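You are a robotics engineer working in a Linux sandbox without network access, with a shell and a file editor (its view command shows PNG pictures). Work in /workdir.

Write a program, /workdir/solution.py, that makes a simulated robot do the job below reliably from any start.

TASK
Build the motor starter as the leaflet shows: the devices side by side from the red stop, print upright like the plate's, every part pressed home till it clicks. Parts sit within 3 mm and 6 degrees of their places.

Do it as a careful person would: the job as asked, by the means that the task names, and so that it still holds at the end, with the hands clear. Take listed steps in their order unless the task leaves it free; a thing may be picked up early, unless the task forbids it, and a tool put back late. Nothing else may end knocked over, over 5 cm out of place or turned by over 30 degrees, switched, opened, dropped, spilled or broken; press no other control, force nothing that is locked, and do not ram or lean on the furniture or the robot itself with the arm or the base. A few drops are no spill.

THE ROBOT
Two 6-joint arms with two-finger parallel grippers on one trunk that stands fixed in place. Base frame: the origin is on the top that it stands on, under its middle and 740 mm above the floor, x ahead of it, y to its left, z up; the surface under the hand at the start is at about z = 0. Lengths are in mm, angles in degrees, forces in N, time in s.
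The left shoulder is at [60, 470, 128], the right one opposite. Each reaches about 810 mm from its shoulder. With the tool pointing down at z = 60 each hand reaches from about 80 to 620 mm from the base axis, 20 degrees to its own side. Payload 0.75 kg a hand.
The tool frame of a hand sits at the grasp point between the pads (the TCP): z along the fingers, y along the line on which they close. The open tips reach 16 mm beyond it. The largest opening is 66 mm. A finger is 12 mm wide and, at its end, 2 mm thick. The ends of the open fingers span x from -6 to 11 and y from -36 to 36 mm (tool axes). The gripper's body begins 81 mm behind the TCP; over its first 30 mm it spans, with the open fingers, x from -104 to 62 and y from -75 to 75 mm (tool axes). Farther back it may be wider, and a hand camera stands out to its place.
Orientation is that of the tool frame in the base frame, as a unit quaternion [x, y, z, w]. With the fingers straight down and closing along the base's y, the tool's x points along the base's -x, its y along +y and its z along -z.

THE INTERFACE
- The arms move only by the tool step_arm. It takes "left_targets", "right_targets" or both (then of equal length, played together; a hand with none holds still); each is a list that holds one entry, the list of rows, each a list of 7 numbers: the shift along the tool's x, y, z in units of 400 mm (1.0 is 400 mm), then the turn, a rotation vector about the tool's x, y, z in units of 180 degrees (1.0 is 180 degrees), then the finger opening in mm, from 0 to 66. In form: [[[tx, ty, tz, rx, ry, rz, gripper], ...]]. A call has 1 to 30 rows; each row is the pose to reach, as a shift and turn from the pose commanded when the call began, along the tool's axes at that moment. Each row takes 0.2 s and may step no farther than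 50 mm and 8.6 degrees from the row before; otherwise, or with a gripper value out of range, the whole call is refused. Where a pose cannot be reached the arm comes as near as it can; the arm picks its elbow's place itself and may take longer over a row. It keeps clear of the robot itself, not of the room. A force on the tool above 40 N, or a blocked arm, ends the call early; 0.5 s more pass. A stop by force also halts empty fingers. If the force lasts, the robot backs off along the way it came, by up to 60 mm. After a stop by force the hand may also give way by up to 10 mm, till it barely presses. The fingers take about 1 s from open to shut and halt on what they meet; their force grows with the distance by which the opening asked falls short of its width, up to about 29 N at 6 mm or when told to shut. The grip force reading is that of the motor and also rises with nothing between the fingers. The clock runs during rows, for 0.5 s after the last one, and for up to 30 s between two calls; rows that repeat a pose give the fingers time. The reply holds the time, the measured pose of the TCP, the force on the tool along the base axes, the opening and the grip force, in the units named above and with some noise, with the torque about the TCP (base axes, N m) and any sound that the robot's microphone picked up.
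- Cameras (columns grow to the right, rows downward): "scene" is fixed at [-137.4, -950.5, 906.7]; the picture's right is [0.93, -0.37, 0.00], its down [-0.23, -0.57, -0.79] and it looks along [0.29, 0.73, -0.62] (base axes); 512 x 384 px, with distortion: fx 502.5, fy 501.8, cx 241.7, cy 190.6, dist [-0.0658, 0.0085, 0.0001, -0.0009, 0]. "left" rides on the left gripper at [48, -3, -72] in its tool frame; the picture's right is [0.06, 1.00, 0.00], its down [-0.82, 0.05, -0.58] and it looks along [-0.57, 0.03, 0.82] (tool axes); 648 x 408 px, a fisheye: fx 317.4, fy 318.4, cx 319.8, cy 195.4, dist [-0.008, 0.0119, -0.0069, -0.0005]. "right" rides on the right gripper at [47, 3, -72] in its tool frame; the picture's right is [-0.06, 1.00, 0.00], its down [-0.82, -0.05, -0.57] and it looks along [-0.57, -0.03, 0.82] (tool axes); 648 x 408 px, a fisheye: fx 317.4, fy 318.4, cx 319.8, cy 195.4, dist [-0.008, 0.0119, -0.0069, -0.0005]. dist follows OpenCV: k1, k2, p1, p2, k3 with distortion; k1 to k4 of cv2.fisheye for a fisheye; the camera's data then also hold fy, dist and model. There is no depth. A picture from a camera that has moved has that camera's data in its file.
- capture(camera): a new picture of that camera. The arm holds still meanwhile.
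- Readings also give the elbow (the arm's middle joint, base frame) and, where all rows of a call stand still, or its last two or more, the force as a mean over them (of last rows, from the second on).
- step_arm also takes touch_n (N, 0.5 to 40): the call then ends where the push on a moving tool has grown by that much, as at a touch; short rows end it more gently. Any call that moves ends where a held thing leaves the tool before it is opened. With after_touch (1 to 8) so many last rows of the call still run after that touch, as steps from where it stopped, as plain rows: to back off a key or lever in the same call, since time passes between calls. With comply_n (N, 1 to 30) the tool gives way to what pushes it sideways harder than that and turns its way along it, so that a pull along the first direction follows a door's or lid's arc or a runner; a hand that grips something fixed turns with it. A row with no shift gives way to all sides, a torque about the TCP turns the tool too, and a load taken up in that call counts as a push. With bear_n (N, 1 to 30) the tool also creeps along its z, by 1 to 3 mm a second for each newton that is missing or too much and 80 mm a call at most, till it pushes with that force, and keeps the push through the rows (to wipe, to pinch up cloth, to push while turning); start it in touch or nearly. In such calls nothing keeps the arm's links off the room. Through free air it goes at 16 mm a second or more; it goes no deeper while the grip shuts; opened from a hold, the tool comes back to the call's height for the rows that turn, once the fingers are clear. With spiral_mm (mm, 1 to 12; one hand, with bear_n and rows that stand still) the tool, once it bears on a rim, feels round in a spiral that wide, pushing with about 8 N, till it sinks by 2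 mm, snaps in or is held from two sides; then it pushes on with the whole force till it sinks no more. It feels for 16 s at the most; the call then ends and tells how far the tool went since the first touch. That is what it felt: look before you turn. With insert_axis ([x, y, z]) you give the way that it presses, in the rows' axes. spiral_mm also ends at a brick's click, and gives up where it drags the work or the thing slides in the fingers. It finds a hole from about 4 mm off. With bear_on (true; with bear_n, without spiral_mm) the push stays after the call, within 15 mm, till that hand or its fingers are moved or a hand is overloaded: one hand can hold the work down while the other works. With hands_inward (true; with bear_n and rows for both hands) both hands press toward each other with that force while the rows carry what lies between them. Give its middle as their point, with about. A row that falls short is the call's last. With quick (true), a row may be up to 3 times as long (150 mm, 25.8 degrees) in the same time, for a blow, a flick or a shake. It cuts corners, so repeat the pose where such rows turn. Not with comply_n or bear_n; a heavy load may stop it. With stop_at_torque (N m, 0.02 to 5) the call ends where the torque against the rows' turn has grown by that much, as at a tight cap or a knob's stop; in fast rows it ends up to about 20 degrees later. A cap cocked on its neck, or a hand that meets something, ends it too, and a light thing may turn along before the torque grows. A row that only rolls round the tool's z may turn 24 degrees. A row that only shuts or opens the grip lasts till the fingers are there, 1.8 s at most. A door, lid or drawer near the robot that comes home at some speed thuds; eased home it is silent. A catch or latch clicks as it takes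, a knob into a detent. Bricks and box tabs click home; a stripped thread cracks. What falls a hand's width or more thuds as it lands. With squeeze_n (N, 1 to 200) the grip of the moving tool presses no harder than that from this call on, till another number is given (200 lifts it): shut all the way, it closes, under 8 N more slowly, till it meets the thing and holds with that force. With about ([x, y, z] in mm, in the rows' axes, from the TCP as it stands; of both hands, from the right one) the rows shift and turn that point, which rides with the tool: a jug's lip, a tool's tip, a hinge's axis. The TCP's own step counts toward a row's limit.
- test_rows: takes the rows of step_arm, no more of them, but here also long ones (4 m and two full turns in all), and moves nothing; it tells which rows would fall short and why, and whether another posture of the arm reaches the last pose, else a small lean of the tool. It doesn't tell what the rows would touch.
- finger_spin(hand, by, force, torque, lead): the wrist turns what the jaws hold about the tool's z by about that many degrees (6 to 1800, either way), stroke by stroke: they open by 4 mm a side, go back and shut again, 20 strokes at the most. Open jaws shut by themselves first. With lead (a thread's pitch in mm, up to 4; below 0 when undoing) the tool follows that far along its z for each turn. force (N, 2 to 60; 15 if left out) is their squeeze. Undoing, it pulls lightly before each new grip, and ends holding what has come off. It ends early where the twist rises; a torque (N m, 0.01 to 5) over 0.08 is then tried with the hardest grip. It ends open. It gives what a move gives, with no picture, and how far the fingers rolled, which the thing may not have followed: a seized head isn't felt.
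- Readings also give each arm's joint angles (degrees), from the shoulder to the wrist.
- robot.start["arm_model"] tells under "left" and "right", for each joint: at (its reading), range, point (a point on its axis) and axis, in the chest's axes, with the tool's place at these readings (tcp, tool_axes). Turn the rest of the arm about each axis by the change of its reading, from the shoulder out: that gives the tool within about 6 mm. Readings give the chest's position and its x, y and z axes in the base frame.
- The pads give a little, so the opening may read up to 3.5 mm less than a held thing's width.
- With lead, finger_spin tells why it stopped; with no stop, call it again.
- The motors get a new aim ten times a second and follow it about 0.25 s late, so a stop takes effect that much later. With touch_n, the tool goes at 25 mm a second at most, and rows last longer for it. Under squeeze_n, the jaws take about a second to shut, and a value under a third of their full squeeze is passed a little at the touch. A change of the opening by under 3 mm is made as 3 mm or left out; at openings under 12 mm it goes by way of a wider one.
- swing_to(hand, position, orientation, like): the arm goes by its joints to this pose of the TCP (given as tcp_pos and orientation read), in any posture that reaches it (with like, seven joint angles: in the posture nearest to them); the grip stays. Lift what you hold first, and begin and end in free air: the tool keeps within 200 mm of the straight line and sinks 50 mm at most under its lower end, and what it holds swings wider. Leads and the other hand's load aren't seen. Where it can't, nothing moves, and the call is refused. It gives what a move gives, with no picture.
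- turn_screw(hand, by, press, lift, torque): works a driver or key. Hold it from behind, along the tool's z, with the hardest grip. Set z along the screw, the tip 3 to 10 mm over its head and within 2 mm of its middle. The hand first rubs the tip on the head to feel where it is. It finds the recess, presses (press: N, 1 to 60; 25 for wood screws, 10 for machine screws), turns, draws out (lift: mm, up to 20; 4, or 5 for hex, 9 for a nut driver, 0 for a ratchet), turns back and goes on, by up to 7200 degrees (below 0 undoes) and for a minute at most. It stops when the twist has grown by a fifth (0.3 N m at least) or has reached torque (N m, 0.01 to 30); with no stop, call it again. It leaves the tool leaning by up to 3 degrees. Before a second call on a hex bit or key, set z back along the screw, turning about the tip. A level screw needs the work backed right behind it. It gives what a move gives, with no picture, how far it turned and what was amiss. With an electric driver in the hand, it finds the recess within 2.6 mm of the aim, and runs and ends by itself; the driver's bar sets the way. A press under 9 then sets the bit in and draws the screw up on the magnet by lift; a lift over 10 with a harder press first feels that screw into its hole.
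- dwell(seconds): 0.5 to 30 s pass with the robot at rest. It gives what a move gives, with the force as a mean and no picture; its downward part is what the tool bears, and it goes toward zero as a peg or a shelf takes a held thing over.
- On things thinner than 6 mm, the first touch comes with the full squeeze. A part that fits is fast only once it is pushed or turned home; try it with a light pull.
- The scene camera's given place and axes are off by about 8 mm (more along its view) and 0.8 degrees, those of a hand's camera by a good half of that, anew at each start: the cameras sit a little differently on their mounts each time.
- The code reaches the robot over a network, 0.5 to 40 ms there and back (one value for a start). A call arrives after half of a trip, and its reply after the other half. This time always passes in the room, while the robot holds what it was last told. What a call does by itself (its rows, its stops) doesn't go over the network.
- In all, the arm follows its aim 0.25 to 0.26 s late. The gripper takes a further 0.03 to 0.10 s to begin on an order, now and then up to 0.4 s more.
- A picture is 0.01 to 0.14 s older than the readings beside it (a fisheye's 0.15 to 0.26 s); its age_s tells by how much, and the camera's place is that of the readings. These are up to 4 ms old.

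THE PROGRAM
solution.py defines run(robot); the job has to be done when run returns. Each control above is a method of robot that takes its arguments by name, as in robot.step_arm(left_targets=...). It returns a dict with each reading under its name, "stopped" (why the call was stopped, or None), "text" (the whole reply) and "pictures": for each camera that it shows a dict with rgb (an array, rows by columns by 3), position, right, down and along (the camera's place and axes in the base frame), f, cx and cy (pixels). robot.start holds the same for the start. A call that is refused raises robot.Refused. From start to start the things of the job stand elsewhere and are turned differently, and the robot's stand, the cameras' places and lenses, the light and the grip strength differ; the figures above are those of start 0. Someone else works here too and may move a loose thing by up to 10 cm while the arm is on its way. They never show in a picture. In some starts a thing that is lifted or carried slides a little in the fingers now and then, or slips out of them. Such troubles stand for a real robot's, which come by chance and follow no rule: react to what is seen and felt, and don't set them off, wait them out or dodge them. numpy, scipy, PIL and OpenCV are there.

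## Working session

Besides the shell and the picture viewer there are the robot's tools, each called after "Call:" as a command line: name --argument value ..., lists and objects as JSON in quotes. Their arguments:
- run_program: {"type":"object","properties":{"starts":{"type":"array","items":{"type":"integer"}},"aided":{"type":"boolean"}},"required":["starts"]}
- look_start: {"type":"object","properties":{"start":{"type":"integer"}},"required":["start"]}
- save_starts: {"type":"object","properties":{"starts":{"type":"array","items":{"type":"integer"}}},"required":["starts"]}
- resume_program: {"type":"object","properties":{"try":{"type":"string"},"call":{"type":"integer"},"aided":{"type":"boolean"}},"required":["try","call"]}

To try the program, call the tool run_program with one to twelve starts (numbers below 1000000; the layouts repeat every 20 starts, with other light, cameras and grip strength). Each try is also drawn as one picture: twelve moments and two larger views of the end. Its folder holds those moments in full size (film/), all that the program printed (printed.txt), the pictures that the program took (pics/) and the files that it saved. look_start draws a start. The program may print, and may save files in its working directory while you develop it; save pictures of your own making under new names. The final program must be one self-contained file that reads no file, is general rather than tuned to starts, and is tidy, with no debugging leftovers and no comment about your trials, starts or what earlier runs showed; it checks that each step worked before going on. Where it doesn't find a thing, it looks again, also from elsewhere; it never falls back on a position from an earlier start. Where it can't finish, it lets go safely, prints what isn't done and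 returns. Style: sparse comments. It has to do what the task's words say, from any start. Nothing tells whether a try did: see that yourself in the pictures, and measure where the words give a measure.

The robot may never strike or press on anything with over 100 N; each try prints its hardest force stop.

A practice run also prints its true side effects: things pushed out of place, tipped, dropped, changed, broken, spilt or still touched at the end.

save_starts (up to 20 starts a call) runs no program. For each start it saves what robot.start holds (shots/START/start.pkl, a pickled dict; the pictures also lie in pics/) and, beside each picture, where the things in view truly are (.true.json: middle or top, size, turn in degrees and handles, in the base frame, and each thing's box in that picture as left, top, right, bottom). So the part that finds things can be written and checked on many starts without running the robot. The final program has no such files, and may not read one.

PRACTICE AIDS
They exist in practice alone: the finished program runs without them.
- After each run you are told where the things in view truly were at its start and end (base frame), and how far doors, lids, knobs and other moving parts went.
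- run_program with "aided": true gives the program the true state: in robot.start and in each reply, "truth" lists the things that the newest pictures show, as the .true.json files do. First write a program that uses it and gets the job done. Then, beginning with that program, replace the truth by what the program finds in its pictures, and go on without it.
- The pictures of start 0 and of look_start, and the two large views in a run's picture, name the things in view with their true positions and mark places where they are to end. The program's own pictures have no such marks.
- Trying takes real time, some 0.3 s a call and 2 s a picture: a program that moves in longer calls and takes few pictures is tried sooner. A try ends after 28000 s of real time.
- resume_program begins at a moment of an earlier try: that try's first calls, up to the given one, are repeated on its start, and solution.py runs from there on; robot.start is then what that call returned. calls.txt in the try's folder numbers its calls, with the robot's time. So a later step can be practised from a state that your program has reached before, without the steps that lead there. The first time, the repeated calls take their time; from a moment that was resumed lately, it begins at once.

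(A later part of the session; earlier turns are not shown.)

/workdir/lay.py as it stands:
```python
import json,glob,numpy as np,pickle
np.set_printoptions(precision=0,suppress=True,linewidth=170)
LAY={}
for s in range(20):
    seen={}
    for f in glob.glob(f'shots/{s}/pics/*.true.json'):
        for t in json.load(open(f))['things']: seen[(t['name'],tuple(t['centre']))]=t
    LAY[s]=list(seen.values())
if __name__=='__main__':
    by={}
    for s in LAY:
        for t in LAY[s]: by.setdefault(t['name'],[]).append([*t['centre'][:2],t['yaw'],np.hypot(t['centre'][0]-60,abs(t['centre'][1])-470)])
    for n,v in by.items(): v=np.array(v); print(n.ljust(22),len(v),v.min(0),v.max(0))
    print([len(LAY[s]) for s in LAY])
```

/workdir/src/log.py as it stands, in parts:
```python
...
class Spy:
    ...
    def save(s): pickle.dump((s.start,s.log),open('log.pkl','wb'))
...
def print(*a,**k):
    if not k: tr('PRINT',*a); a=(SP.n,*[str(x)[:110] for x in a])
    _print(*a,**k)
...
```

Call:
run_program --starts '[44,45,46,47,48,49,50,51,52,53,54,55]' --aided false

```text
start 44: the program ran to its end; ended at 819 s after 438 calls; force stops 0; side effects: none; picture: runs/020_start44/film.png
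truly, at the start (base frame, mm): circuit breaker middle [218.0, 341.0, 44.0], turned -83.0 degrees; fuse holder middle [223.0, 266.0, 43.0], turned -90.0 degrees; rail contactor middle [228.0, 195.0, 42.0], turned -84.0 degrees; blue timer middle [347.0, 362.0, 42.0], turned -88.0 degrees; relay socket middle [351.0, 300.0, 27.0], turned -81.0 degrees; grey terminal middle [225.0, -253.0, 31.0], turned -83.0 degrees; grey terminal middle [228.0, -305.0, 31.0], turned -90.0 degrees; grey terminal middle [232.0, -356.0, 31.0], turned -84.0 degrees; blue terminal middle [236.0, -410.0, 31.0], turned -88.0 degrees; earth terminal middle [309.0, -247.0, 31.0], turned -81.0 degrees; end stop middle [313.0, -301.0, 27.0], turned -83.0 degrees; fuse carrier middle [318.0, -361.0, 19.0], turned -82.0 degrees; auxiliary block middle [356.0, 218.0, 20.0], turned -82.0 degrees; orange relay middle [394.0, -271.0, 25.0], turned -82.0 degrees; yellow marker middle [400.0, -355.0, 19.0], turned -82.0 degrees; mounting plate middle [270.0, -25.0, 24.0], turned -90.0 degrees
truly, at the end (base frame, mm): circuit breaker middle [270.0, 69.0, 49.0], turned -90.0 degrees; fuse holder middle [271.0, 33.0, 48.0], turned -90.0 degrees; rail contactor middle [270.0, 1.0, 47.0], turned -90.0 degrees; blue timer middle [270.0, -32.0, 47.0], turned -90.0 degrees; relay socket middle [270.0, -55.0, 32.0], turned -90.0 degrees; grey terminal middle [270.0, -87.0, 36.0], turned -90.0 degrees; grey terminal middle [270.0, -75.0, 36.0], turned -90.0 degrees; grey terminal middle [270.0, -100.0, 36.0], turned -90.0 degrees; blue terminal middle [270.0, -112.0, 36.0], turned -90.0 degrees; earth terminal middle [270.0, -125.0, 36.0], turned -90.0 degrees; end stop middle [270.0, -138.0, 32.0],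 turned -90.0 degrees; fuse carrier middle [271.0, 34.0, 89.0], turned -90.0 degrees; auxiliary block middle [270.0, 1.0, 90.0], turned -90.0 degrees; orange relay middle [270.0, -55.0, 63.0], turned -90.0 degrees; yellow marker middle [270.0, -138.0, 57.0], turned -91.0 degrees; switchgear kit board middle [290.0, 276.0, 4.0], turned -86.0 degrees
Every part has clicked home and was seen in its place.

start 45: the program ran to its end; ended at 774 s after 429 calls; force stops 0; side effects: none; picture: runs/020_start45/film.png
truly, at the start (base frame, mm): circuit breaker middle [201.0, 363.0, 44.0], turned -83.0 degrees; fuse holder middle [206.0, 289.0, 43.0], turned -90.0 degrees; rail contactor middle [212.0, 218.0, 42.0], turned -84.0 degrees; blue timer middle [329.0, 385.0, 42.0], turned -88.0 degrees; relay socket middle [334.0, 324.0, 27.0], turned -81.0 degrees; grey terminal middle [230.0, -255.0, 31.0], turned -87.0 degrees; grey terminal middle [230.0, -307.0, 31.0], turned -94.0 degrees; grey terminal middle [230.0, -359.0, 31.0], turned -88.0 degrees; blue terminal middle [230.0, -413.0, 31.0], turned -92.0 degrees; earth terminal middle [315.0, -255.0, 31.0], turned -85.0 degrees; end stop middle [315.0, -310.0, 27.0], turned -87.0 degrees; fuse carrier middle [315.0, -370.0, 19.0], turned -86.0 degrees; auxiliary block middle [340.0, 242.0, 20.0], turned -82.0 degrees; orange relay middle [398.0, -285.0, 25.0], turned -86.0 degrees; yellow marker middle [398.0, -370.0, 19.0], turned -86.0 degrees; mounting plate middle [270.0, -25.0, 24.0], turned -90.0 degrees
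truly, at the end (base frame, mm): circuit breaker middle [270.0, 68.0, 49.0], turned -90.0 degrees; fuse holder middle [270.0, 33.0, 48.0], turned -90.0 degrees; rail contactor middle [270.0, 1.0, 47.0], turned -90.0 degrees; blue timer middle [271.0, -31.0, 47.0], turned -90.0 degrees; relay socket middle [270.0, -54.0, 32.0], turned -90.0 degrees; grey terminal middle [270.0, -88.0, 36.0], turned -90.0 degrees; grey terminal middle [270.0, -100.0, 36.0], turned -90.0 degrees; grey terminal middle [270.0, -75.0, 36.0], turned -90.0 degrees; blue terminal middle [270.0, -113.0, 36.0], turned -90.0 degrees; earth terminal middle [270.0, -125.0, 36.0], turned -90.0 degrees; end stop middle [270.0, -139.0, 32.0], turned -90.0 degrees; fuse carrier middle [270.0, 33.0, 89.0], turned -90.0 degrees; auxiliary block middle [270.0, 1.0, 90.0], turned -90.0 degrees; orange relay middle [270.0, -54.0, 63.0], turned -90.0 degrees; yellow marker middle [270.0, -139.0, 57.0], turned -90.0 degrees; switchgear kit board middle [274.0, 299.0, 4.0], turned -86.0 degrees
Every part has clicked home and was seen in its place.

start 46: the program ran to its end; ended at 823 s after 436 calls; force stops 0; side effects: none; picture: runs/020_start46/film.png
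truly, at the start (base frame, mm): circuit breaker middle [250.0, 349.0, 44.0], turned -90.0 degrees; fuse holder middle [246.0, 274.0, 43.0], turned -97.0 degrees; rail contactor middle [243.0, 204.0, 42.0], turned -91.0 degrees; blue timer middle [381.0, 355.0, 42.0], turned -95.0 degrees; relay socket middle [378.0, 293.0, 27.0], turned -88.0 degrees; grey terminal middle [230.0, -253.0, 31.0], turned -83.0 degrees; grey terminal middle [233.0, -305.0, 31.0], turned -90.0 degrees; grey terminal middle [237.0, -357.0, 31.0], turned -84.0 degrees; blue terminal middle [240.0, -410.0, 31.0], turned -88.0 degrees; earth terminal middle [314.0, -247.0, 31.0], turned -81.0 degrees; end stop middle [318.0, -302.0, 27.0], turned -83.0 degrees; fuse carrier middle [322.0, -362.0, 19.0], turned -82.0 degrees; auxiliary block middle [373.0, 211.0, 20.0], turned -89.0 degrees; orange relay middle [399.0, -271.0, 25.0], turned -82.0 degrees; yellow marker middle [405.0, -356.0, 19.0], turned -82.0 degrees; mounting plate middle [270.0, -25.0, 24.0], turned -90.0 degrees
truly, at the end (base frame, mm): circuit breaker middle [270.0, 69.0, 49.0], turned -90.0 degrees; fuse holder middle [270.0, 33.0, 48.0], turned -90.0 degrees; rail contactor middle [270.0, 1.0, 47.0], turned -90.0 degrees; blue timer middle [271.0, -32.0, 47.0], turned -90.0 degrees; relay socket middle [270.0, -55.0, 32.0], turned -90.0 degrees; grey terminal middle [270.0, -100.0, 36.0], turned -90.0 degrees; grey terminal middle [270.0, -75.0, 36.0], turned -90.0 degrees; grey terminal middle [270.0, -87.0, 36.0], turned -90.0 degrees; blue terminal middle [270.0, -112.0, 36.0], turned -90.0 degrees; earth terminal middle [270.0, -125.0, 36.0], turned -90.0 degrees; end stop middle [270.0, -138.0, 32.0],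 turned -90.0 degrees; fuse carrier middle [270.0, 33.0, 89.0], turned -90.0 degrees; auxiliary block middle [270.0, 1.0, 90.0], turned -90.0 degrees; orange relay middle [270.0, -55.0, 63.0], turned -90.0 degrees; yellow marker middle [270.0, -138.0, 57.0], turned -90.0 degrees; terminal kit board middle [315.0, -327.0, 4.0], turned -86.0 degrees
Every part has clicked home and was seen in its place.

start 47: the program ran to its end; ended at 797 s after 426 calls; force stops 0; side effects: none; picture: runs/020_start47/film.png
truly, at the start (base frame, mm): circuit breaker middle [210.0, 345.0, 44.0], turned -80.0 degrees; fuse holder middle [219.0, 270.0, 43.0], turned -87.0 degrees; rail contactor middle [228.0, 200.0, 42.0], turned -81.0 degrees; blue timer middle [337.0, 373.0, 42.0], turned -85.0 degrees; relay socket middle [345.0, 311.0, 27.0], turned -78.0 degrees; grey terminal middle [240.0, -255.0, 31.0], turned -88.0 degrees; grey terminal middle [239.0, -307.0, 31.0], turned -95.0 degrees; grey terminal middle [238.0, -359.0, 31.0], turned -89.0 degrees; blue terminal middle [238.0, -413.0, 31.0], turned -93.0 degrees; earth terminal middle [325.0, -257.0, 31.0], turned -86.0 degrees; end stop middle [324.0, -312.0, 27.0], turned -88.0 degrees; fuse carrier middle [323.0, -372.0, 19.0], turned -87.0 degrees; auxiliary block middle [356.0, 230.0, 20.0], turned -79.0 degrees; orange relay middle [407.0, -288.0, 25.0], turned -87.0 degrees; yellow marker middle [406.0, -373.0, 19.0], turned -87.0 degrees; switchgear kit board middle [286.0, 284.0, 4.0], turned -83.0 degrees
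truly, at the end (base frame, mm): circuit breaker middle [270.0, 68.0, 49.0], turned -90.0 degrees; fuse holder middle [270.0, 33.0, 48.0], turned -90.0 degrees; rail contactor middle [270.0, 1.0, 47.0], turned -90.0 degrees; blue timer middle [270.0, -32.0, 47.0], turned -90.0 degrees; relay socket middle [270.0, -55.0, 32.0], turned -90.0 degrees; grey terminal middle [270.0, -100.0, 36.0], turned -90.0 degrees; grey terminal middle [270.0, -75.0, 36.0], turned -90.0 degrees; grey terminal middle [270.0, -88.0, 36.0], turned -90.0 degrees; blue terminal middle [270.0, -113.0, 36.0], turned -90.0 degrees; earth terminal middle [270.0, -125.0, 36.0], turned -90.0 degrees; end stop middle [270.0, -139.0, 32.0], turned -90.0 degrees; fuse carrier middle [271.0, 33.0, 89.0], turned -90.0 degrees; auxiliary block middle [270.0, 1.0, 90.0], turned -90.0 degrees; orange relay middle [270.0, -55.0, 63.0], turned -90.0 degrees; yellow marker middle [270.0, -139.0, 57.0], turned -90.0 degrees; terminal kit board middle [319.0, -337.0, 4.0], turned -91.0 degrees
Every part has clicked home and was seen in its place.

start 48: the program ran to its end; ended at 800 s after 447 calls; force stops 0; side effects: none; picture: runs/020_start48/film.png
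truly, at the start (base frame, mm): circuit breaker middle [225.0, 350.0, 44.0], turned -84.0 degrees; fuse holder middle [229.0, 275.0, 43.0], turned -91.0 degrees; rail contactor middle [233.0, 204.0, 42.0], turned -85.0 degrees; blue timer middle [354.0, 369.0, 42.0], turned -89.0 degrees; relay socket middle [358.0, 307.0, 27.0], turned -82.0 degrees; grey terminal middle [218.0, -256.0, 31.0], turned -96.0 degrees; grey terminal middle [210.0, -308.0, 31.0], turned -103.0 degrees; grey terminal middle [201.0, -359.0, 31.0], turned -97.0 degrees; blue terminal middle [193.0, -412.0, 31.0], turned -101.0 degrees; earth terminal middle [302.0, -270.0, 31.0], turned -94.0 degrees; end stop middle [293.0, -324.0, 27.0], turned -96.0 degrees; fuse carrier middle [284.0, -384.0, 19.0], turned -95.0 degrees; auxiliary block middle [362.0, 225.0, 20.0], turned -83.0 degrees; orange relay middle [379.0, -313.0, 25.0], turned -95.0 degrees; yellow marker middle [366.0, -397.0, 19.0], turned -95.0 degrees; switchgear kit board middle [297.0, 284.0, 4.0], turned -87.0 degrees
truly, at the end (base frame, mm): circuit breaker middle [270.0, 69.0, 49.0], turned -90.0 degrees; fuse holder middle [270.0, 33.0, 48.0], turned -90.0 degrees; rail contactor middle [270.0, 1.0, 47.0], turned -90.0 degrees; blue timer middle [270.0, -31.0, 47.0], turned -90.0 degrees; relay socket middle [270.0, -54.0, 32.0], turned -90.0 degrees; grey terminal middle [270.0, -87.0, 36.0], turned -90.0 degrees; grey terminal middle [270.0, -75.0, 36.0], turned -90.0 degrees; grey terminal middle [270.0, -100.0, 36.0], turned -90.0 degrees; blue terminal middle [270.0, -112.0, 36.0], turned -90.0 degrees; earth terminal middle [270.0, -125.0, 36.0], turned -90.0 degrees; end stop middle [270.0, -138.0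, 32.0], turned -90.0 degrees; fuse carrier middle [270.0, 33.0, 89.0], turned -90.0 degrees; auxiliary block middle [270.0, 1.0, 90.0], turned -90.0 degrees; orange relay middle [270.0, -54.0, 63.0], turned -90.0 degrees; yellow marker middle [270.0, -138.0, 57.0], turned -90.0 degrees; switchgear kit board middle [297.0, 284.0, 4.0], turned -87.0 degrees
Every part has clicked home and was seen in its place.

start 49: the program ran to its end; ended at 790 s after 425 calls; force stops 0; side effects: none; picture: runs/020_start49/film.png
truly, at the start (base frame, mm): circuit breaker middle [211.0, 346.0, 44.0], turned -82.0 degrees; fuse holder middle [217.0, 272.0, 43.0], turned -89.0 degrees; rail contactor middle [223.0, 201.0, 42.0], turned -83.0 degrees; blue timer middle [340.0, 369.0, 42.0], turned -87.0 degrees; relay socket middle [345.0, 307.0, 27.0], turned -80.0 degrees; grey terminal middle [230.0, -255.0, 31.0], turned -87.0 degrees; grey terminal middle [230.0, -307.0, 31.0], turned -94.0 degrees; grey terminal middle [230.0, -359.0, 31.0], turned -88.0 degrees; blue terminal middle [230.0, -413.0, 31.0], turned -92.0 degrees; earth terminal middle [315.0, -255.0, 31.0], turned -85.0 degrees; end stop middle [315.0, -310.0, 27.0], turned -87.0 degrees; fuse carrier middle [315.0, -370.0, 19.0], turned -86.0 degrees; auxiliary block middle [351.0, 225.0, 20.0], turned -81.0 degrees; orange relay middle [398.0, -285.0, 25.0], turned -86.0 degrees; yellow marker middle [398.0, -370.0, 19.0], turned -86.0 degrees; mounting plate middle [270.0, -25.0, 24.0], turned -90.0 degrees
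truly, at the end (base frame, mm): circuit breaker middle [270.0, 68.0, 49.0], turned -90.0 degrees; fuse holder middle [270.0, 33.0, 48.0], turned -90.0 degrees; rail contactor middle [270.0, 1.0, 47.0], turned -90.0 degrees; blue timer middle [271.0, -31.0, 47.0], turned -90.0 degrees; relay socket middle [270.0, -54.0, 32.0], turned -90.0 degrees; grey terminal middle [270.0, -88.0, 36.0], turned -90.0 degrees; grey terminal middle [270.0, -75.0, 36.0], turned -90.0 degrees; grey terminal middle [270.0, -100.0, 36.0], turned -90.0 degrees; blue terminal middle [270.0, -113.0, 36.0], turned -90.0 degrees; earth terminal middle [270.0, -125.0, 36.0], turned -90.0 degrees; end stop middle [270.0, -139.0, 32.0], turned -90.0 degrees; fuse carrier middle [269.0, 33.0, 89.0], turned -91.0 degrees; auxiliary block middle [270.0, 1.0, 90.0], turned -90.0 degrees; orange relay middle [270.0, -54.0, 63.0], turned -90.0 degrees; yellow marker middle [270.0, -139.0, 57.0], turned -90.0 degrees; switchgear kit board middle [285.0, 282.0, 4.0], turned -85.0 degrees
Every part has clicked home and was seen in its place.

start 50: the program ran to its end; ended at 907 s after 469 calls; force stops 0; side effects: none; picture: runs/020_start50/film.png
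truly, at the start (base frame, mm): circuit breaker middle [237.0, 359.0, 44.0], turned -84.0 degrees; fuse holder middle [242.0, 284.0, 43.0], turned -91.0 degrees; rail contactor middle [246.0, 214.0, 42.0], turned -85.0 degrees; blue timer middle [366.0, 379.0, 42.0], turned -89.0 degrees; relay socket middle [370.0, 317.0, 27.0], turned -82.0 degrees; grey terminal middle [230.0, -255.0, 31.0], turned -87.0 degrees; grey terminal middle [230.0, -307.0, 31.0], turned -94.0 degrees; grey terminal middle [230.0, -359.0, 31.0], turned -88.0 degrees; blue terminal middle [230.0, -413.0, 31.0], turned -92.0 degrees; earth terminal middle [315.0, -255.0, 31.0], turned -85.0 degrees; end stop middle [315.0, -310.0, 27.0], turned -87.0 degrees; fuse carrier middle [315.0, -370.0, 19.0], turned -86.0 degrees; auxiliary block middle [375.0, 235.0, 20.0], turned -83.0 degrees; orange relay middle [398.0, -285.0, 25.0], turned -86.0 degrees; yellow marker middle [398.0, -370.0, 19.0], turned -86.0 degrees; mounting plate middle [270.0, -25.0, 24.0], turned -90.0 degrees
truly, at the end (base frame, mm): circuit breaker middle [270.0, 69.0, 49.0], turned -90.0 degrees; fuse holder middle [270.0, 33.0, 48.0], turned -90.0 degrees; rail contactor middle [270.0, 1.0, 47.0], turned -90.0 degrees; blue timer middle [270.0, -31.0, 47.0], turned -90.0 degrees; relay socket middle [270.0, -55.0, 32.0], turned -90.0 degrees; grey terminal middle [270.0, -100.0, 36.0], turned -90.0 degrees; grey terminal middle [270.0, -75.0, 36.0], turned -90.0 degrees; grey terminal middle [270.0, -87.0, 36.0], turned -90.0 degrees; blue terminal middle [270.0, -112.0, 36.0], turned -90.0 degrees; earth terminal middle [270.0, -125.0, 36.0], turned -90.0 degrees; end stop middle [270.0, -138.0, 32.0],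 turned -90.0 degrees; fuse carrier middle [270.0, 33.0, 89.0], turned -90.0 degrees; auxiliary block middle [270.0, 1.0, 90.0], turned -90.0 degrees; orange relay middle [270.0, -55.0, 63.0], turned -90.0 degrees; yellow marker middle [270.0, -138.0, 57.0], turned -90.0 degrees; switchgear kit board middle [309.0, 294.0, 4.0], turned -87.0 degrees
contactor: stopped in row 11 (left hand): the held thing left the tool; the commanded pose is now the measured one
contactor: it doesn't show between the fingers
Every part has clicked home and was seen in its place.

start 51: the program ran to its end; ended at 871 s after 463 calls; force stops 0; side effects: none; picture: runs/020_start51/film.png
truly, at the start (base frame, mm): circuit breaker middle [228.0, 336.0, 44.0], turned -88.0 degrees; fuse holder middle [226.0, 261.0, 43.0], turned -95.0 degrees; rail contactor middle [225.0, 190.0, 42.0], turned -89.0 degrees; blue timer middle [358.0, 346.0, 42.0], turned -93.0 degrees; relay socket middle [357.0, 284.0, 27.0], turned -86.0 degrees; grey terminal middle [223.0, -257.0, 31.0], turned -91.0 degrees; grey terminal middle [220.0, -308.0, 31.0], turned -98.0 degrees; grey terminal middle [216.0, -360.0, 31.0], turned -92.0 degrees; blue terminal middle [212.0, -414.0, 31.0], turned -96.0 degrees; earth terminal middle [308.0, -262.0, 31.0], turned -89.0 degrees; end stop middle [304.0, -317.0, 27.0], turned -91.0 degrees; fuse carrier middle [300.0, -377.0, 19.0], turned -90.0 degrees; auxiliary block middle [355.0, 202.0, 20.0], turned -87.0 degrees; orange relay middle [389.0, -298.0, 25.0], turned -90.0 degrees; yellow marker middle [383.0, -383.0, 19.0], turned -90.0 degrees; mounting plate middle [270.0, -25.0, 24.0], turned -90.0 degrees
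truly, at the end (base frame, mm): circuit breaker middle [270.0, 69.0, 49.0], turned -90.0 degrees; fuse holder middle [270.0, 33.0, 48.0], turned -90.0 degrees; rail contactor middle [270.0, 1.0, 47.0], turned -90.0 degrees; blue timer middle [271.0, -30.0, 47.0], turned -90.0 degrees; relay socket middle [270.0, -54.0, 32.0], turned -91.0 degrees; grey terminal middle [270.0, -87.0, 36.0], turned -90.0 degrees; grey terminal middle [270.0, -75.0, 36.0], turned -90.0 degrees; grey terminal middle [270.0, -100.0, 36.0], turned -90.0 degrees; blue terminal middle [270.0, -112.0, 36.0], turned -90.0 degrees; earth terminal middle [270.0, -125.0, 36.0], turned -90.0 degrees; end stop middle [270.0, -138.0, 32.0], turned -90.0 degrees; fuse carrier middle [270.0, 34.0, 89.0], turned -90.0 degrees; auxiliary block middle [270.0, 1.0, 90.0], turned -90.0 degrees; orange relay middle [270.0, -54.0, 63.0], turned -90.0 degrees; yellow marker middle [270.0, -138.0, 57.0], turned -90.0 degrees; switchgear kit board middle [294.0, 265.0, 4.0], turned -91.0 degrees
fuse holder: stopped in row 5 (left hand): the held thing left the tool; the commanded pose is now the measured one
Every part has clicked home and was seen in its place.

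start 52: the program ran to its end; ended at 822 s after 438 calls; force stops 0; side effects: none; picture: runs/020_start52/film.png
truly, at the start (base frame, mm): circuit breaker middle [224.0, 362.0, 44.0], turned -82.0 degrees; fuse holder middle [230.0, 287.0, 43.0], turned -89.0 degrees; rail contactor middle [236.0, 216.0, 42.0], turned -83.0 degrees; blue timer middle [353.0, 384.0, 42.0], turned -87.0 degrees; relay socket middle [358.0, 322.0, 27.0], turned -80.0 degrees; grey terminal middle [230.0, -245.0, 31.0], turned -88.0 degrees; grey terminal middle [229.0, -297.0, 31.0], turned -95.0 degrees; grey terminal middle [227.0, -349.0, 31.0], turned -89.0 degrees; blue terminal middle [226.0, -403.0, 31.0], turned -93.0 degrees; earth terminal middle [315.0, -247.0, 31.0], turned -86.0 degrees; end stop middle [314.0, -302.0, 27.0], turned -88.0 degrees; fuse carrier middle [312.0, -362.0, 19.0], turned -87.0 degrees; auxiliary block middle [364.0, 241.0, 20.0], turned -81.0 degrees; orange relay middle [397.0, -279.0, 25.0], turned -87.0 degrees; yellow marker middle [395.0, -364.0, 19.0], turned -87.0 degrees; mounting plate middle [270.0, -25.0, 24.0], turned -90.0 degrees
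truly, at the end (base frame, mm): circuit breaker middle [270.0, 69.0, 49.0], turned -90.0 degrees; fuse holder middle [270.0, 33.0, 48.0], turned -90.0 degrees; rail contactor middle [270.0, 1.0, 47.0], turned -90.0 degrees; blue timer middle [271.0, -31.0, 47.0], turned -90.0 degrees; relay socket middle [270.0, -55.0, 32.0], turned -90.0 degrees; grey terminal middle [270.0, -100.0, 36.0], turned -90.0 degrees; grey terminal middle [270.0, -75.0, 36.0], turned -90.0 degrees; grey terminal middle [270.0, -87.0, 36.0], turned -90.0 degrees; blue terminal middle [270.0, -112.0, 36.0], turned -90.0 degrees; earth terminal middle [270.0, -125.0, 36.0], turned -90.0 degrees; end stop middle [270.0, -138.0, 32.0], turned -90.0 degrees; fuse carrier middle [271.0, 33.0, 89.0], turned -90.0 degrees; auxiliary block middle [270.0, 1.0, 90.0], turned -90.0 degrees; orange relay middle [270.0, -55.0, 63.0], turned -90.0 degrees; yellow marker middle [270.0, -138.0, 57.0], turned -90.0 degrees; switchgear kit board middle [298.0, 297.0, 4.0], turned -85.0 degrees
Every part has clicked home and was seen in its place.

start 53: the program ran to its end; ended at 791 s after 438 calls; force stops 0; side effects: none; picture: runs/020_start53/film.png
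truly, at the start (base frame, mm): circuit breaker middle [214.0, 363.0, 44.0], turned -84.0 degrees; fuse holder middle [218.0, 288.0, 43.0], turned -91.0 degrees; rail contactor middle [223.0, 217.0, 42.0], turned -85.0 degrees; blue timer middle [343.0, 383.0, 42.0], turned -89.0 degrees; relay socket middle [347.0, 321.0, 27.0], turned -82.0 degrees; grey terminal middle [204.0, -249.0, 31.0], turned -86.0 degrees; grey terminal middle [205.0, -301.0, 31.0], turned -93.0 degrees; grey terminal middle [206.0, -353.0, 31.0], turned -87.0 degrees; blue terminal middle [207.0, -407.0, 31.0], turned -91.0 degrees; earth terminal middle [289.0, -247.0, 31.0], turned -84.0 degrees; end stop middle [290.0, -302.0, 27.0], turned -86.0 degrees; fuse carrier middle [291.0, -362.0, 19.0], turned -85.0 degrees; auxiliary block middle [352.0, 239.0, 20.0], turned -83.0 degrees; orange relay middle [373.0, -276.0, 25.0], turned -85.0 degrees; yellow marker middle [374.0, -361.0, 19.0], turned -85.0 degrees; switchgear kit board middle [286.0, 297.0, 4.0], turned -87.0 degrees
truly, at the end (base frame, mm): circuit breaker middle [270.0, 68.0, 49.0], turned -90.0 degrees; fuse holder middle [270.0, 33.0, 48.0], turned -90.0 degrees; rail contactor middle [270.0, 1.0, 47.0], turned -90.0 degrees; blue timer middle [270.0, -31.0, 47.0], turned -90.0 degrees; relay socket middle [270.0, -54.0, 32.0], turned -90.0 degrees; grey terminal middle [270.0, -75.0, 36.0], turned -90.0 degrees; grey terminal middle [270.0, -88.0, 36.0], turned -90.0 degrees; grey terminal middle [270.0, -100.0, 36.0], turned -90.0 degrees; blue terminal middle [270.0, -113.0, 36.0], turned -90.0 degrees; earth terminal middle [270.0, -125.0, 36.0], turned -90.0 degrees; end stop middle [270.0, -139.0, 32.0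], turned -90.0 degrees; fuse carrier middle [270.0, 33.0, 89.0], turned -90.0 degrees; auxiliary block middle [270.0, 1.0, 90.0], turned -90.0 degrees; orange relay middle [270.0, -54.0, 63.0], turned -90.0 degrees; yellow marker middle [270.0, -139.0, 57.0], turned -90.0 degrees; switchgear kit board middle [286.0, 297.0, 4.0], turned -87.0 degrees
Every part has clicked home and was seen in its place.

start 54: the program ran to its end; ended at 822 s after 443 calls; force stops 0; side effects: none; picture: runs/020_start54/film.png
truly, at the start (base frame, mm): circuit breaker middle [239.0, 363.0, 44.0], turned -83.0 degrees; fuse holder middle [245.0, 289.0, 43.0], turned -90.0 degrees; rail contactor middle [250.0, 218.0, 42.0], turned -84.0 degrees; blue timer middle [368.0, 385.0, 42.0], turned -88.0 degrees; relay socket middle [372.0, 323.0, 27.0], turned -81.0 degrees; grey terminal middle [228.0, -247.0, 31.0], turned -92.0 degrees; grey terminal middle [224.0, -299.0, 31.0], turned -99.0 degrees; grey terminal middle [219.0, -351.0, 31.0], turned -93.0 degrees; blue terminal middle [214.0, -405.0, 31.0], turned -97.0 degrees; earth terminal middle [313.0, -255.0, 31.0], turned -90.0 degrees; end stop middle [308.0, -309.0, 27.0], turned -92.0 degrees; fuse carrier middle [303.0, -369.0, 19.0], turned -91.0 degrees; auxiliary block middle [379.0, 241.0, 20.0], turned -82.0 degrees; orange relay middle [393.0, -292.0, 25.0], turned -91.0 degrees; yellow marker middle [386.0, -376.0, 19.0], turned -91.0 degrees; mounting plate middle [270.0, -25.0, 24.0], turned -90.0 degrees
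truly, at the end (base frame, mm): circuit breaker middle [270.0, 69.0, 49.0], turned -90.0 degrees; fuse holder middle [270.0, 33.0, 48.0], turned -90.0 degrees; rail contactor middle [270.0, 1.0, 47.0], turned -90.0 degrees; blue timer middle [271.0, -31.0, 47.0], turned -90.0 degrees; relay socket middle [270.0, -54.0, 32.0], turned -90.0 degrees; grey terminal middle [270.0, -87.0, 36.0], turned -90.0 degrees; grey terminal middle [270.0, -75.0, 36.0], turned -90.0 degrees; grey terminal middle [270.0, -100.0, 36.0], turned -90.0 degrees; blue terminal middle [270.0, -112.0, 36.0], turned -90.0 degrees; earth terminal middle [270.0, -125.0, 36.0], turned -90.0 degrees; end stop middle [270.0, -138.0, 32.0], turned -90.0 degrees; fuse carrier middle [270.0, 33.0, 89.0], turned -90.0 degrees; auxiliary block middle [270.0, 1.0, 90.0], turned -90.0 degrees; orange relay middle [270.0, -54.0, 63.0], turned -90.0 degrees; yellow marker middle [270.0, -138.0, 57.0], turned -90.0 degrees; switchgear kit board middle [312.0, 299.0, 4.0], turned -86.0 degrees
Every part has clicked home and was seen in its place.

start 55: the program ran to its end; ended at 813 s after 445 calls; force stops 0; side effects: none; picture: runs/020_start55/film.png
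truly, at the start (base frame, mm): circuit breaker middle [221.0, 335.0, 44.0], turned -87.0 degrees; fuse holder middle [222.0, 260.0, 43.0], turned -94.0 degrees; rail contactor middle [222.0, 189.0, 42.0], turned -88.0 degrees; blue timer middle [351.0, 348.0, 42.0], turned -92.0 degrees; relay socket middle [352.0, 286.0, 27.0], turned -85.0 degrees; grey terminal middle [230.0, -243.0, 31.0], turned -97.0 degrees; grey terminal middle [221.0, -295.0, 31.0], turned -104.0 degrees; grey terminal middle [212.0, -346.0, 31.0], turned -98.0 degrees; blue terminal middle [203.0, -399.0, 31.0], turned -102.0 degrees; earth terminal middle [314.0, -258.0, 31.0], turned -95.0 degrees; end stop middle [304.0, -312.0, 27.0], turned -97.0 degrees; fuse carrier middle [294.0, -371.0, 19.0], turned -96.0 degrees; auxiliary block middle [352.0, 204.0, 20.0], turned -86.0 degrees; orange relay middle [390.0, -301.0, 25.0], turned -96.0 degrees; yellow marker middle [376.0, -385.0, 19.0], turned -96.0 degrees; mounting plate middle [270.0, -25.0, 24.0], turned -90.0 degrees
truly, at the end (base frame, mm): circuit breaker middle [270.0, 69.0, 49.0], turned -90.0 degrees; fuse holder middle [270.0, 33.0, 48.0], turned -90.0 degrees; rail contactor middle [270.0, 1.0, 47.0], turned -90.0 degrees; blue timer middle [271.0, -31.0, 47.0], turned -90.0 degrees; relay socket middle [270.0, -55.0, 32.0], turned -90.0 degrees; grey terminal middle [270.0, -87.0, 36.0], turned -90.0 degrees; grey terminal middle [270.0, -75.0, 36.0], turned -90.0 degrees; grey terminal middle [270.0, -100.0, 36.0], turned -90.0 degrees; blue terminal middle [270.0, -112.0, 36.0], turned -90.0 degrees; earth terminal middle [270.0, -125.0, 36.0], turned -90.0 degrees; end stop middle [270.0, -138.0, 32.0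], turned -90.0 degrees; fuse carrier middle [270.0, 33.0, 89.0], turned -90.0 degrees; auxiliary block middle [270.0, 1.0, 90.0], turned -90.0 degrees; orange relay middle [270.0, -55.0, 63.0], turned -90.0 degrees; yellow marker middle [270.0, -138.0, 57.0], turned -90.0 degrees; switchgear kit board middle [290.0, 265.0, 4.0], turned -90.0 degrees
Every part has clicked home and was seen in its place.
```

```bash
cd /workdir; grep -n "left the tool" runs/020_start50/calls.txt | cut -c1-250; sed -n 84,135p runs/020_start50/calls.txt | cut -c1-170; ls runs/020_start50/pics | grep png | sed -n 25,60p | tr '\n' ' '
```

```text
84 198.3 s capture
85 200.8 s step_arm
86 200.8 s capture
87 203.1 s step_arm
88 205.2 s step_arm
89 206.8 s step_arm
90 209.4 s step_arm
91 212.7 s step_arm
92 212.7 s capture
93 216.8 s step_arm
94 216.8 s capture
95 221.2 s step_arm
96 221.2 s capture
97 244.1 s step_arm
98 244.1 s capture
99 248.5 s step_arm
100 248.5 s capture
101 267.6 s step_arm
102 267.6 s capture
103 272.0 s step_arm
104 272.0 s capture
105 280.7 s step_arm
106 280.7 s capture
107 285.5 s step_arm
108 285.5 s capture
109 290.5 s test_rows
110 293.0 s step_arm
111 293.0 s capture
112 295.6 s step_arm
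113 295.6 s capture
114 298.2 s step_arm
115 300.3 s step_arm
116 301.6 s step_arm
117 304.3 s step_arm
118 307.7 s step_arm
119 307.7 s capture
120 312.1 s step_arm
121 312.1 s capture
122 314.3 s step_arm
123 314.3 s capture
124 316.5 s step_arm
125 318.6 s step_arm
126 320.8 s step_arm
127 322.9 s step_arm
128 325.0 s step_arm
129 326.7 s step_arm
130 326.7 s capture
131 328.5 s step_arm
132 330.2 s step_arm
133 331.9 s step_arm
134 333.7 s step_arm
135 335.4 s step_arm
090_left.png 096_left.png 103_left.png 106_left.png 108_left.png 115_left.png 118_left.png 120_left.png 123_left.png 125_left.png 128_left.png 130_left.png 132_left.png 135_left.png 138_left.png 140_left.png 147_left.png 149_left.png 151_left.png 159_left.png 169_left.png 172_left.png 174_left.png 181_left.png 183_left.png 185_left.png 191_left.png 197_left.png 200_left.png 202_left.png 209_left.png 211_left.png 213_left.png 220_left.png 227_left.png 233_right.png 
```

View /workdir/runs/020_start50/film.png

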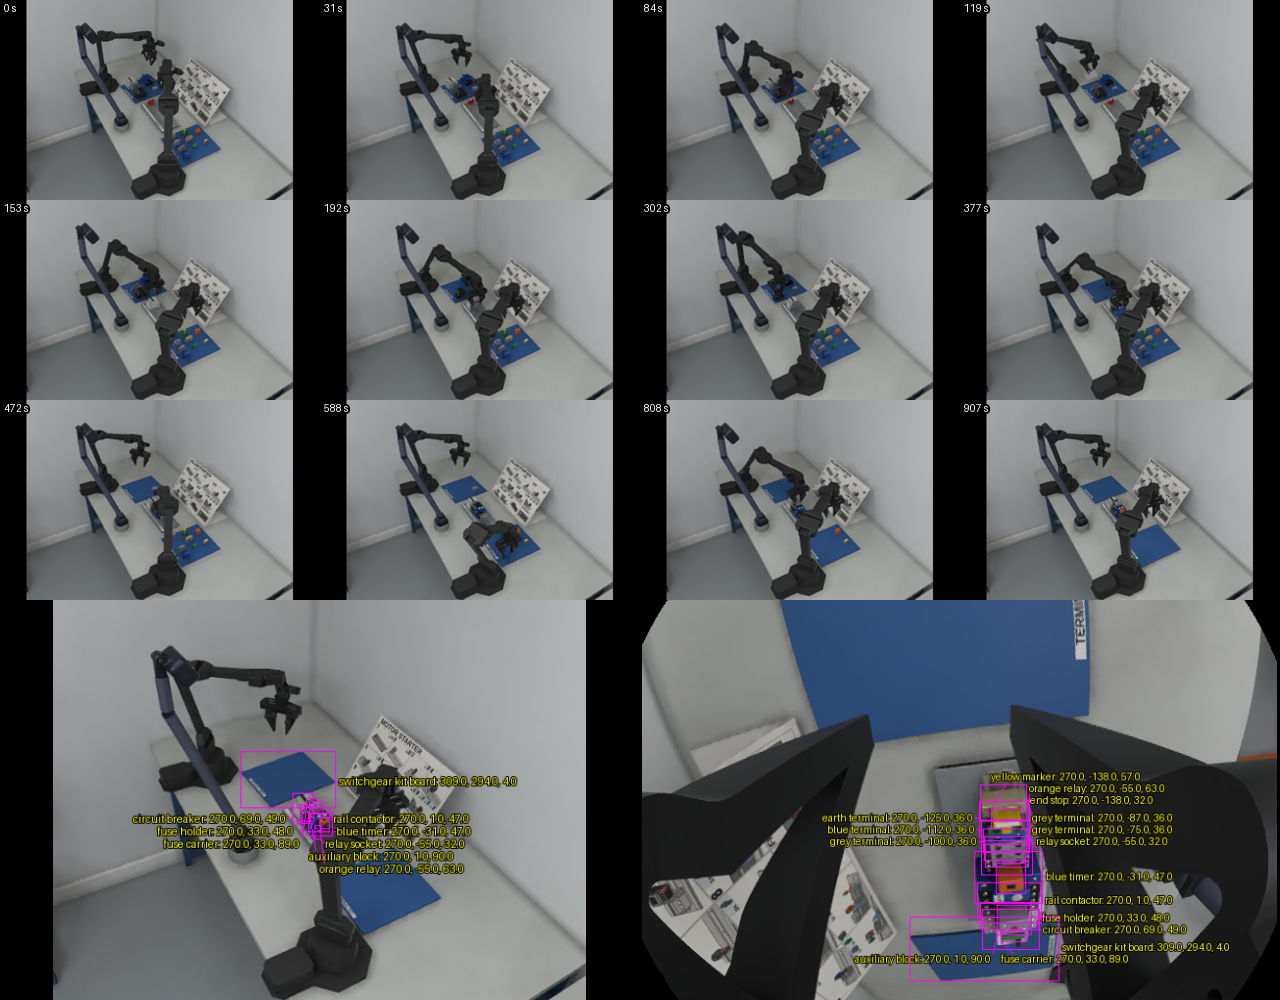

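```bash
cd /workdir && python3 - <<'E'
from PIL import Image
import glob
fs=sorted(glob.glob('runs/020_start50/pics/*_left.png'))
i=[k for k,f in enumerate(fs) if '096_left' in f][0]
fs=fs[i:i+9]; print(fs)
W=Image.new('RGB',(432*3,272*3))
for k,f in enumerate(fs): W.paste(Image.open(f).resize((432,272)),(432*(k%3),272*(k//3)))
W.save('tmp/s50.png')
E
```

```text
['runs/020_start50/pics/096_left.png', 'runs/020_start50/pics/103_left.png', 'runs/020_start50/pics/106_left.png', 'runs/020_start50/pics/108_left.png', 'runs/020_start50/pics/115_left.png', 'runs/020_start50/pics/118_left.png', 'runs/020_start50/pics/120_left.png', 'runs/020_start50/pics/123_left.png', 'runs/020_start50/pics/125_left.png']
```

View /workdir/tmp/s50.png

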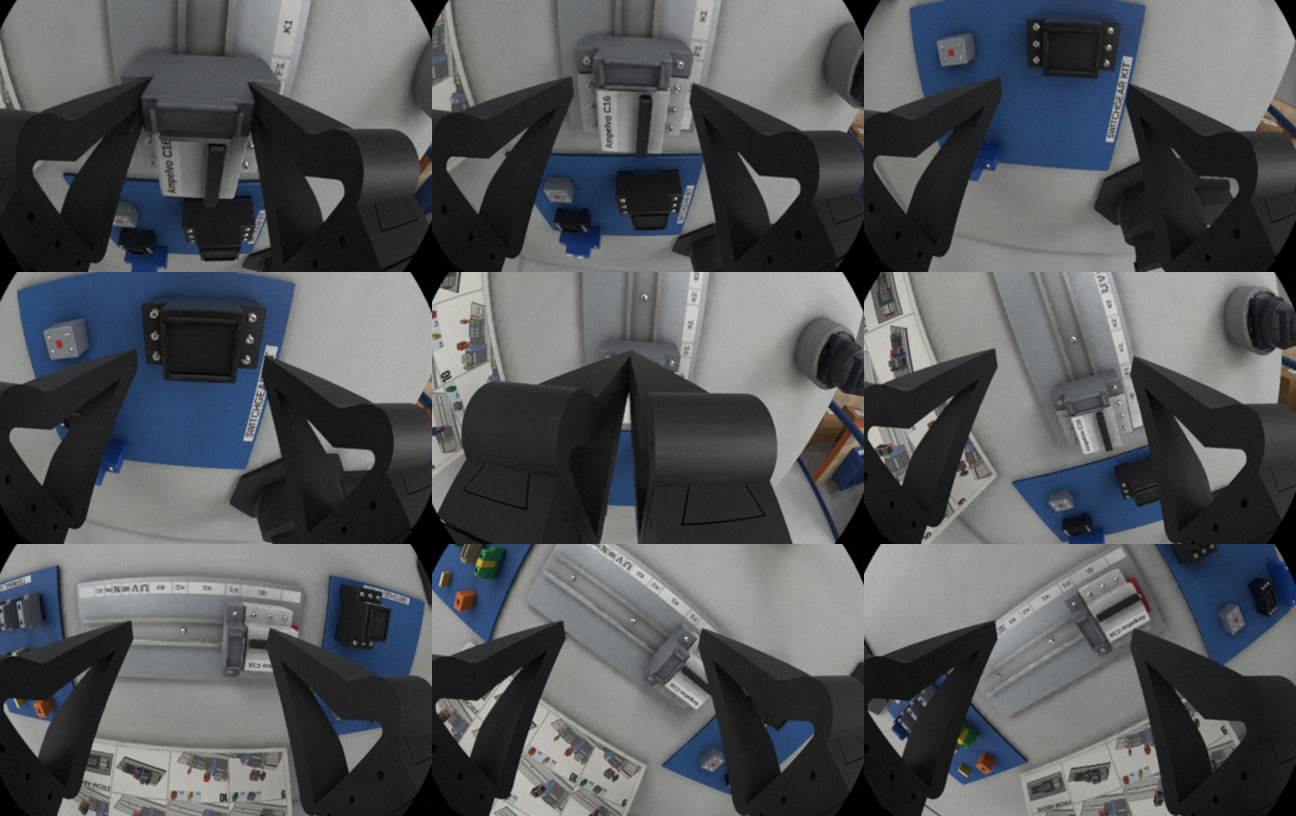

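```bash
cd /workdir && cp solution.py tmp/solution_020.py && cp -r src tmp/src_020 && cat tmp/drop.py; echo ------; cat t46.py; echo ------; cat dv.py; echo -----; cat ds.py
```

```text
def build(self):
    self.survey(); rng=np.random.default_rng(int(self.parts[0].centre[0]*100)); data=[]
    for side,idx in (('left',(12,4,3,1)),('right',(14,13,11,10,9,5))):
        H=self.hands[side]
        for i in idx:
            p=self.parts[i]; H.ceiling=100
            if p.lost: continue
            try:
                if not self.reachable(p,p.T,p.grip): continue
                H.sag.carry(0); self.take(p,p.grip)
                goal=H.above(self.over_seat(p,8,0)); path=H.path(goal,np.linspace(0,1,14)[1:])
                k=int(rng.integers(1,10)); aims=path-np.array([H.sag.at(a) for a in path])
                rows=H.rows(aims,0)
                for r in rows[side+'_targets'][0][k:]: r[6]=66.0
                H.read(H.robot.step_arm(**rows)); H.aim=H.angles if H.stopped else aims[-1]; H.command=H.chain.forward(H.aim)[0]; H.sag.lose_track()
                H.load=None; H.sag.carry(0); H.set_opening(66); p.lost=True
                tr('DROP',p.name,k,apply(H.tool_at(path[k]),PADS))
            except Trouble as t: tr('trouble',p.name,t); H.load=None; H.set_opening(66)
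        for spot in ((300,300),(280,160),(270,30)):
            for yaw,dist in ((45,280),(-20,300),(100,280),(70,200)):
                try: v=self.view_of(H,np.array([spot[0],spot[1]*H.outward,0]),yaw,dist)
                except Trouble: continue
                data.append(dict(side=side,pic=v.lens,tool=v.tool,mount=v.mount,gap=v.gap,truth=SP.truth,places=dict(H.places),spot=spot,yaw=yaw))
        H.park()
    pickle.dump(data,open('views.pkl','wb'))
Job.build=build
------
from ds import *
cv2.setNumThreads(1)
ims=[]
for r in pickle.load(open('tmp/cand_drop.pkl','rb')):
    ds=[d for d in pickle.load(open(f"runs/015_start{r['s']}/views.pkl",'rb')) if d['side']==r['side']]; places=ds[-1]['places']
    oth=[Body(PLATE,places['plate'])]; V=[mkview(ds[j]).ignoring([Body(BOARD,places['board']),oth[0]],oth) for j in r['best'][:2]]
    sh=SHAPES[r['name']]; c=r['c']; cells=[(c[0]+7,c[1]-6,floor(places,*c[:2]))]; t0=time.time()
    up=scan(V,sh,cells,sh.rests(False),oth,True); fa=scan(V,sh,cells,sh.rests(True),oth,True)
    m=fa if fa[0]>1.25*up[0] else up
    if m[1] is None: print(r['name'],'none'); continue
    print(r['s'],r['name'].ljust(16),'up %.2f fallen %.2f'%(up[0],fa[0]),'tilt %3d true %3d'%(np.degrees(np.arccos(m[1].T[2,2])),r['truth']['tilt']),m[1].centre-c,round(time.time()-t0,1))
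    for v in V:
        im=draw(v,[m[1]],2); p=(v.project(c)*2).astype(int); im=cv2.copyMakeBorder(im,400,400,400,400,0); p=np.clip(p+400,110,[1500,1100]); ims.append(im[p[1]-110:p[1]+110,p[0]-110:p[0]+110].copy())
sheet(ims,8,'tmp/v.png')
------
import sys,pickle,glob,time,types,json
for f in sorted(glob.glob('/workdir/src/[a-h]_*.py')): exec(open(f).read())
from sheet import looks, sheet
from lay import LAY
np.set_printoptions(precision=2,suppress=True,linewidth=170)
TRUE={'rail contactor':'contactor','blue timer':'timer','orange relay':'relay','yellow marker':'marker'}
def start_of(s): return pickle.load(open(f'/workdir/shots/{s}/start.pkl','rb'))
def arm_of(st,side): return Arm(types.SimpleNamespace(start=st),side)
def given_mount(A,pic):
    return inv(A.reading)@pose(pic['position'],rot(rotvec(np.c_[pic['right'],pic['down'],pic['along']])))
def draw(view,bodies,k=1,others=(),col=(0,0,255),im=None):
    if im is None:
        im=cv2.resize(np.ascontiguousarray(view.rgb[...,::-1]),None,fx=k,fy=k,interpolation=cv2.INTER_CUBIC)
        cs,_=cv2.findContours(cv2.resize(view.clear.astype(np.uint8),None,fx=k,fy=k,interpolation=0),cv2.RETR_LIST,cv2.CHAIN_APPROX_NONE)
        cv2.drawContours(im,cs,-1,(0,160,0),1)
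    if not bodies: return im
    for a,b in view.project(view.visible_edges(bodies,others)):
        m=(a+b)/2; a=m+(a-m)*.6; b=m+(b-m)*.6
        cv2.line(im,tuple(np.round(((a+.5)*k-.5)*16).astype(int)),tuple(np.round(((b+.5)*k-.5)*16).astype(int)),col,1,cv2.LINE_AA,4)
    return im
def truth(s):
    out=[]
    for t in LAY[s]:
        n=TRUE.get(t['name'],t['name'])
        if n in SHAPES: out.append(Body(SHAPES[n],flat(*t['centre'][:2],8,t['yaw'])))
        elif 'board' in n: out.append(Body(BOARD,flat(*t['centre'][:2],0,t['yaw'])))
        elif 'plate' in n: out.append(Body(PLATE,flat(*t['centre'][:2],0,t['yaw'])))
    return out
def replay(run,hook=None,code=None):
    """Runs a try's own program on its log; hook(kind, locals) sees every Fit."""
    st,log=pickle.load(open(f'/workdir/runs/{run}/log.pkl','rb')); it=iter(log)
    class R:
        start=st; Refused=RuntimeError; n=0; truth=[]
        def where(s,n): return []
        def __getattr__(s,k):
            def f(**kw):
                kk,_,r=next(it); s.n+=1; assert kk==k,(kk,k); s.truth=r.get('truth',s.truth); return r
            return f
    G={'print':lambda *a,**k:None}; exec(open(code or f'/workdir/runs/{run}/solution.py').read(),G); r=R()
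    if hook: hook(G,r)
    try: G['job'](r)
    except (StopIteration,G['Trouble']): pass
    return G
-----
from dv import *
def mkview(d): return View(d['pic'],d['tool'],d['mount'],d['gap'])
SIDE={n:s for n,s,*_ in STEPS}
def load16(s,side,run='016'):
    D=pickle.load(open(f'runs/{run}_start{s}/views.pkl','rb'))[side]
    tb=[t for d in D['find'] for t in d['truth'] if ('switchgear' if side=='left' else 'terminal kit') in t['name']][0]
    M=D['places']['board']@inv(flat(*tb['centre'][:2],0,tb['yaw']))
    parts=[]
    for t in LAY[s]:
        n=TRUE.get(t['name'],t['name'])
        if n in SHAPES and (t['centre'][1]>0)==(side=='left'):
            b=Body(SHAPES[n],M@flat(*t['centre'][:2],8,t['yaw'])); b.name=n; parts.append(b)
    return D,parts
def floor(places,x,y):
    for name, shape in (("board", BOARD), ("plate", PLATE)):
        if (np.abs(apply(inv(places[name]), (x, y, 0))) < shape.size / 2)[:2].all(): return shape.hi[0, 2]
    return 0.0
S16=[0,1,2,3,4,5,8,9,16,17,18,19]
if __name__=='__main__':
    D,parts=load16(8,'left'); D2,p2=load16(9,'right')
    ims=[draw(mkview(d),parts) for d in D['survey']+D['find'][:3]]+[draw(mkview(d),p2) for d in D2['survey']]
    sheet(ims,3,'tmp/v.png')
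    v=mkview(D['find'][0]); b=D['places']['board'][:3,3]
    steps=np.arange(-100,101,50); cells=[(x,y,floor(D['places'],x,y)) for x,y in b[:2]+grid(steps,steps)]
    for p in parts:
        t0=time.time(); oth=[o for o in parts if o is not p]+[Body(PLATE,D['places']['plate'])]
        m=scan(v,p.shape,cells,p.shape.rests(12),oth); print(p.name,round(m[0],2),m[1].centre-p.centre,round(time.time()-t0,1),len(p.shape.rests(12)))
```

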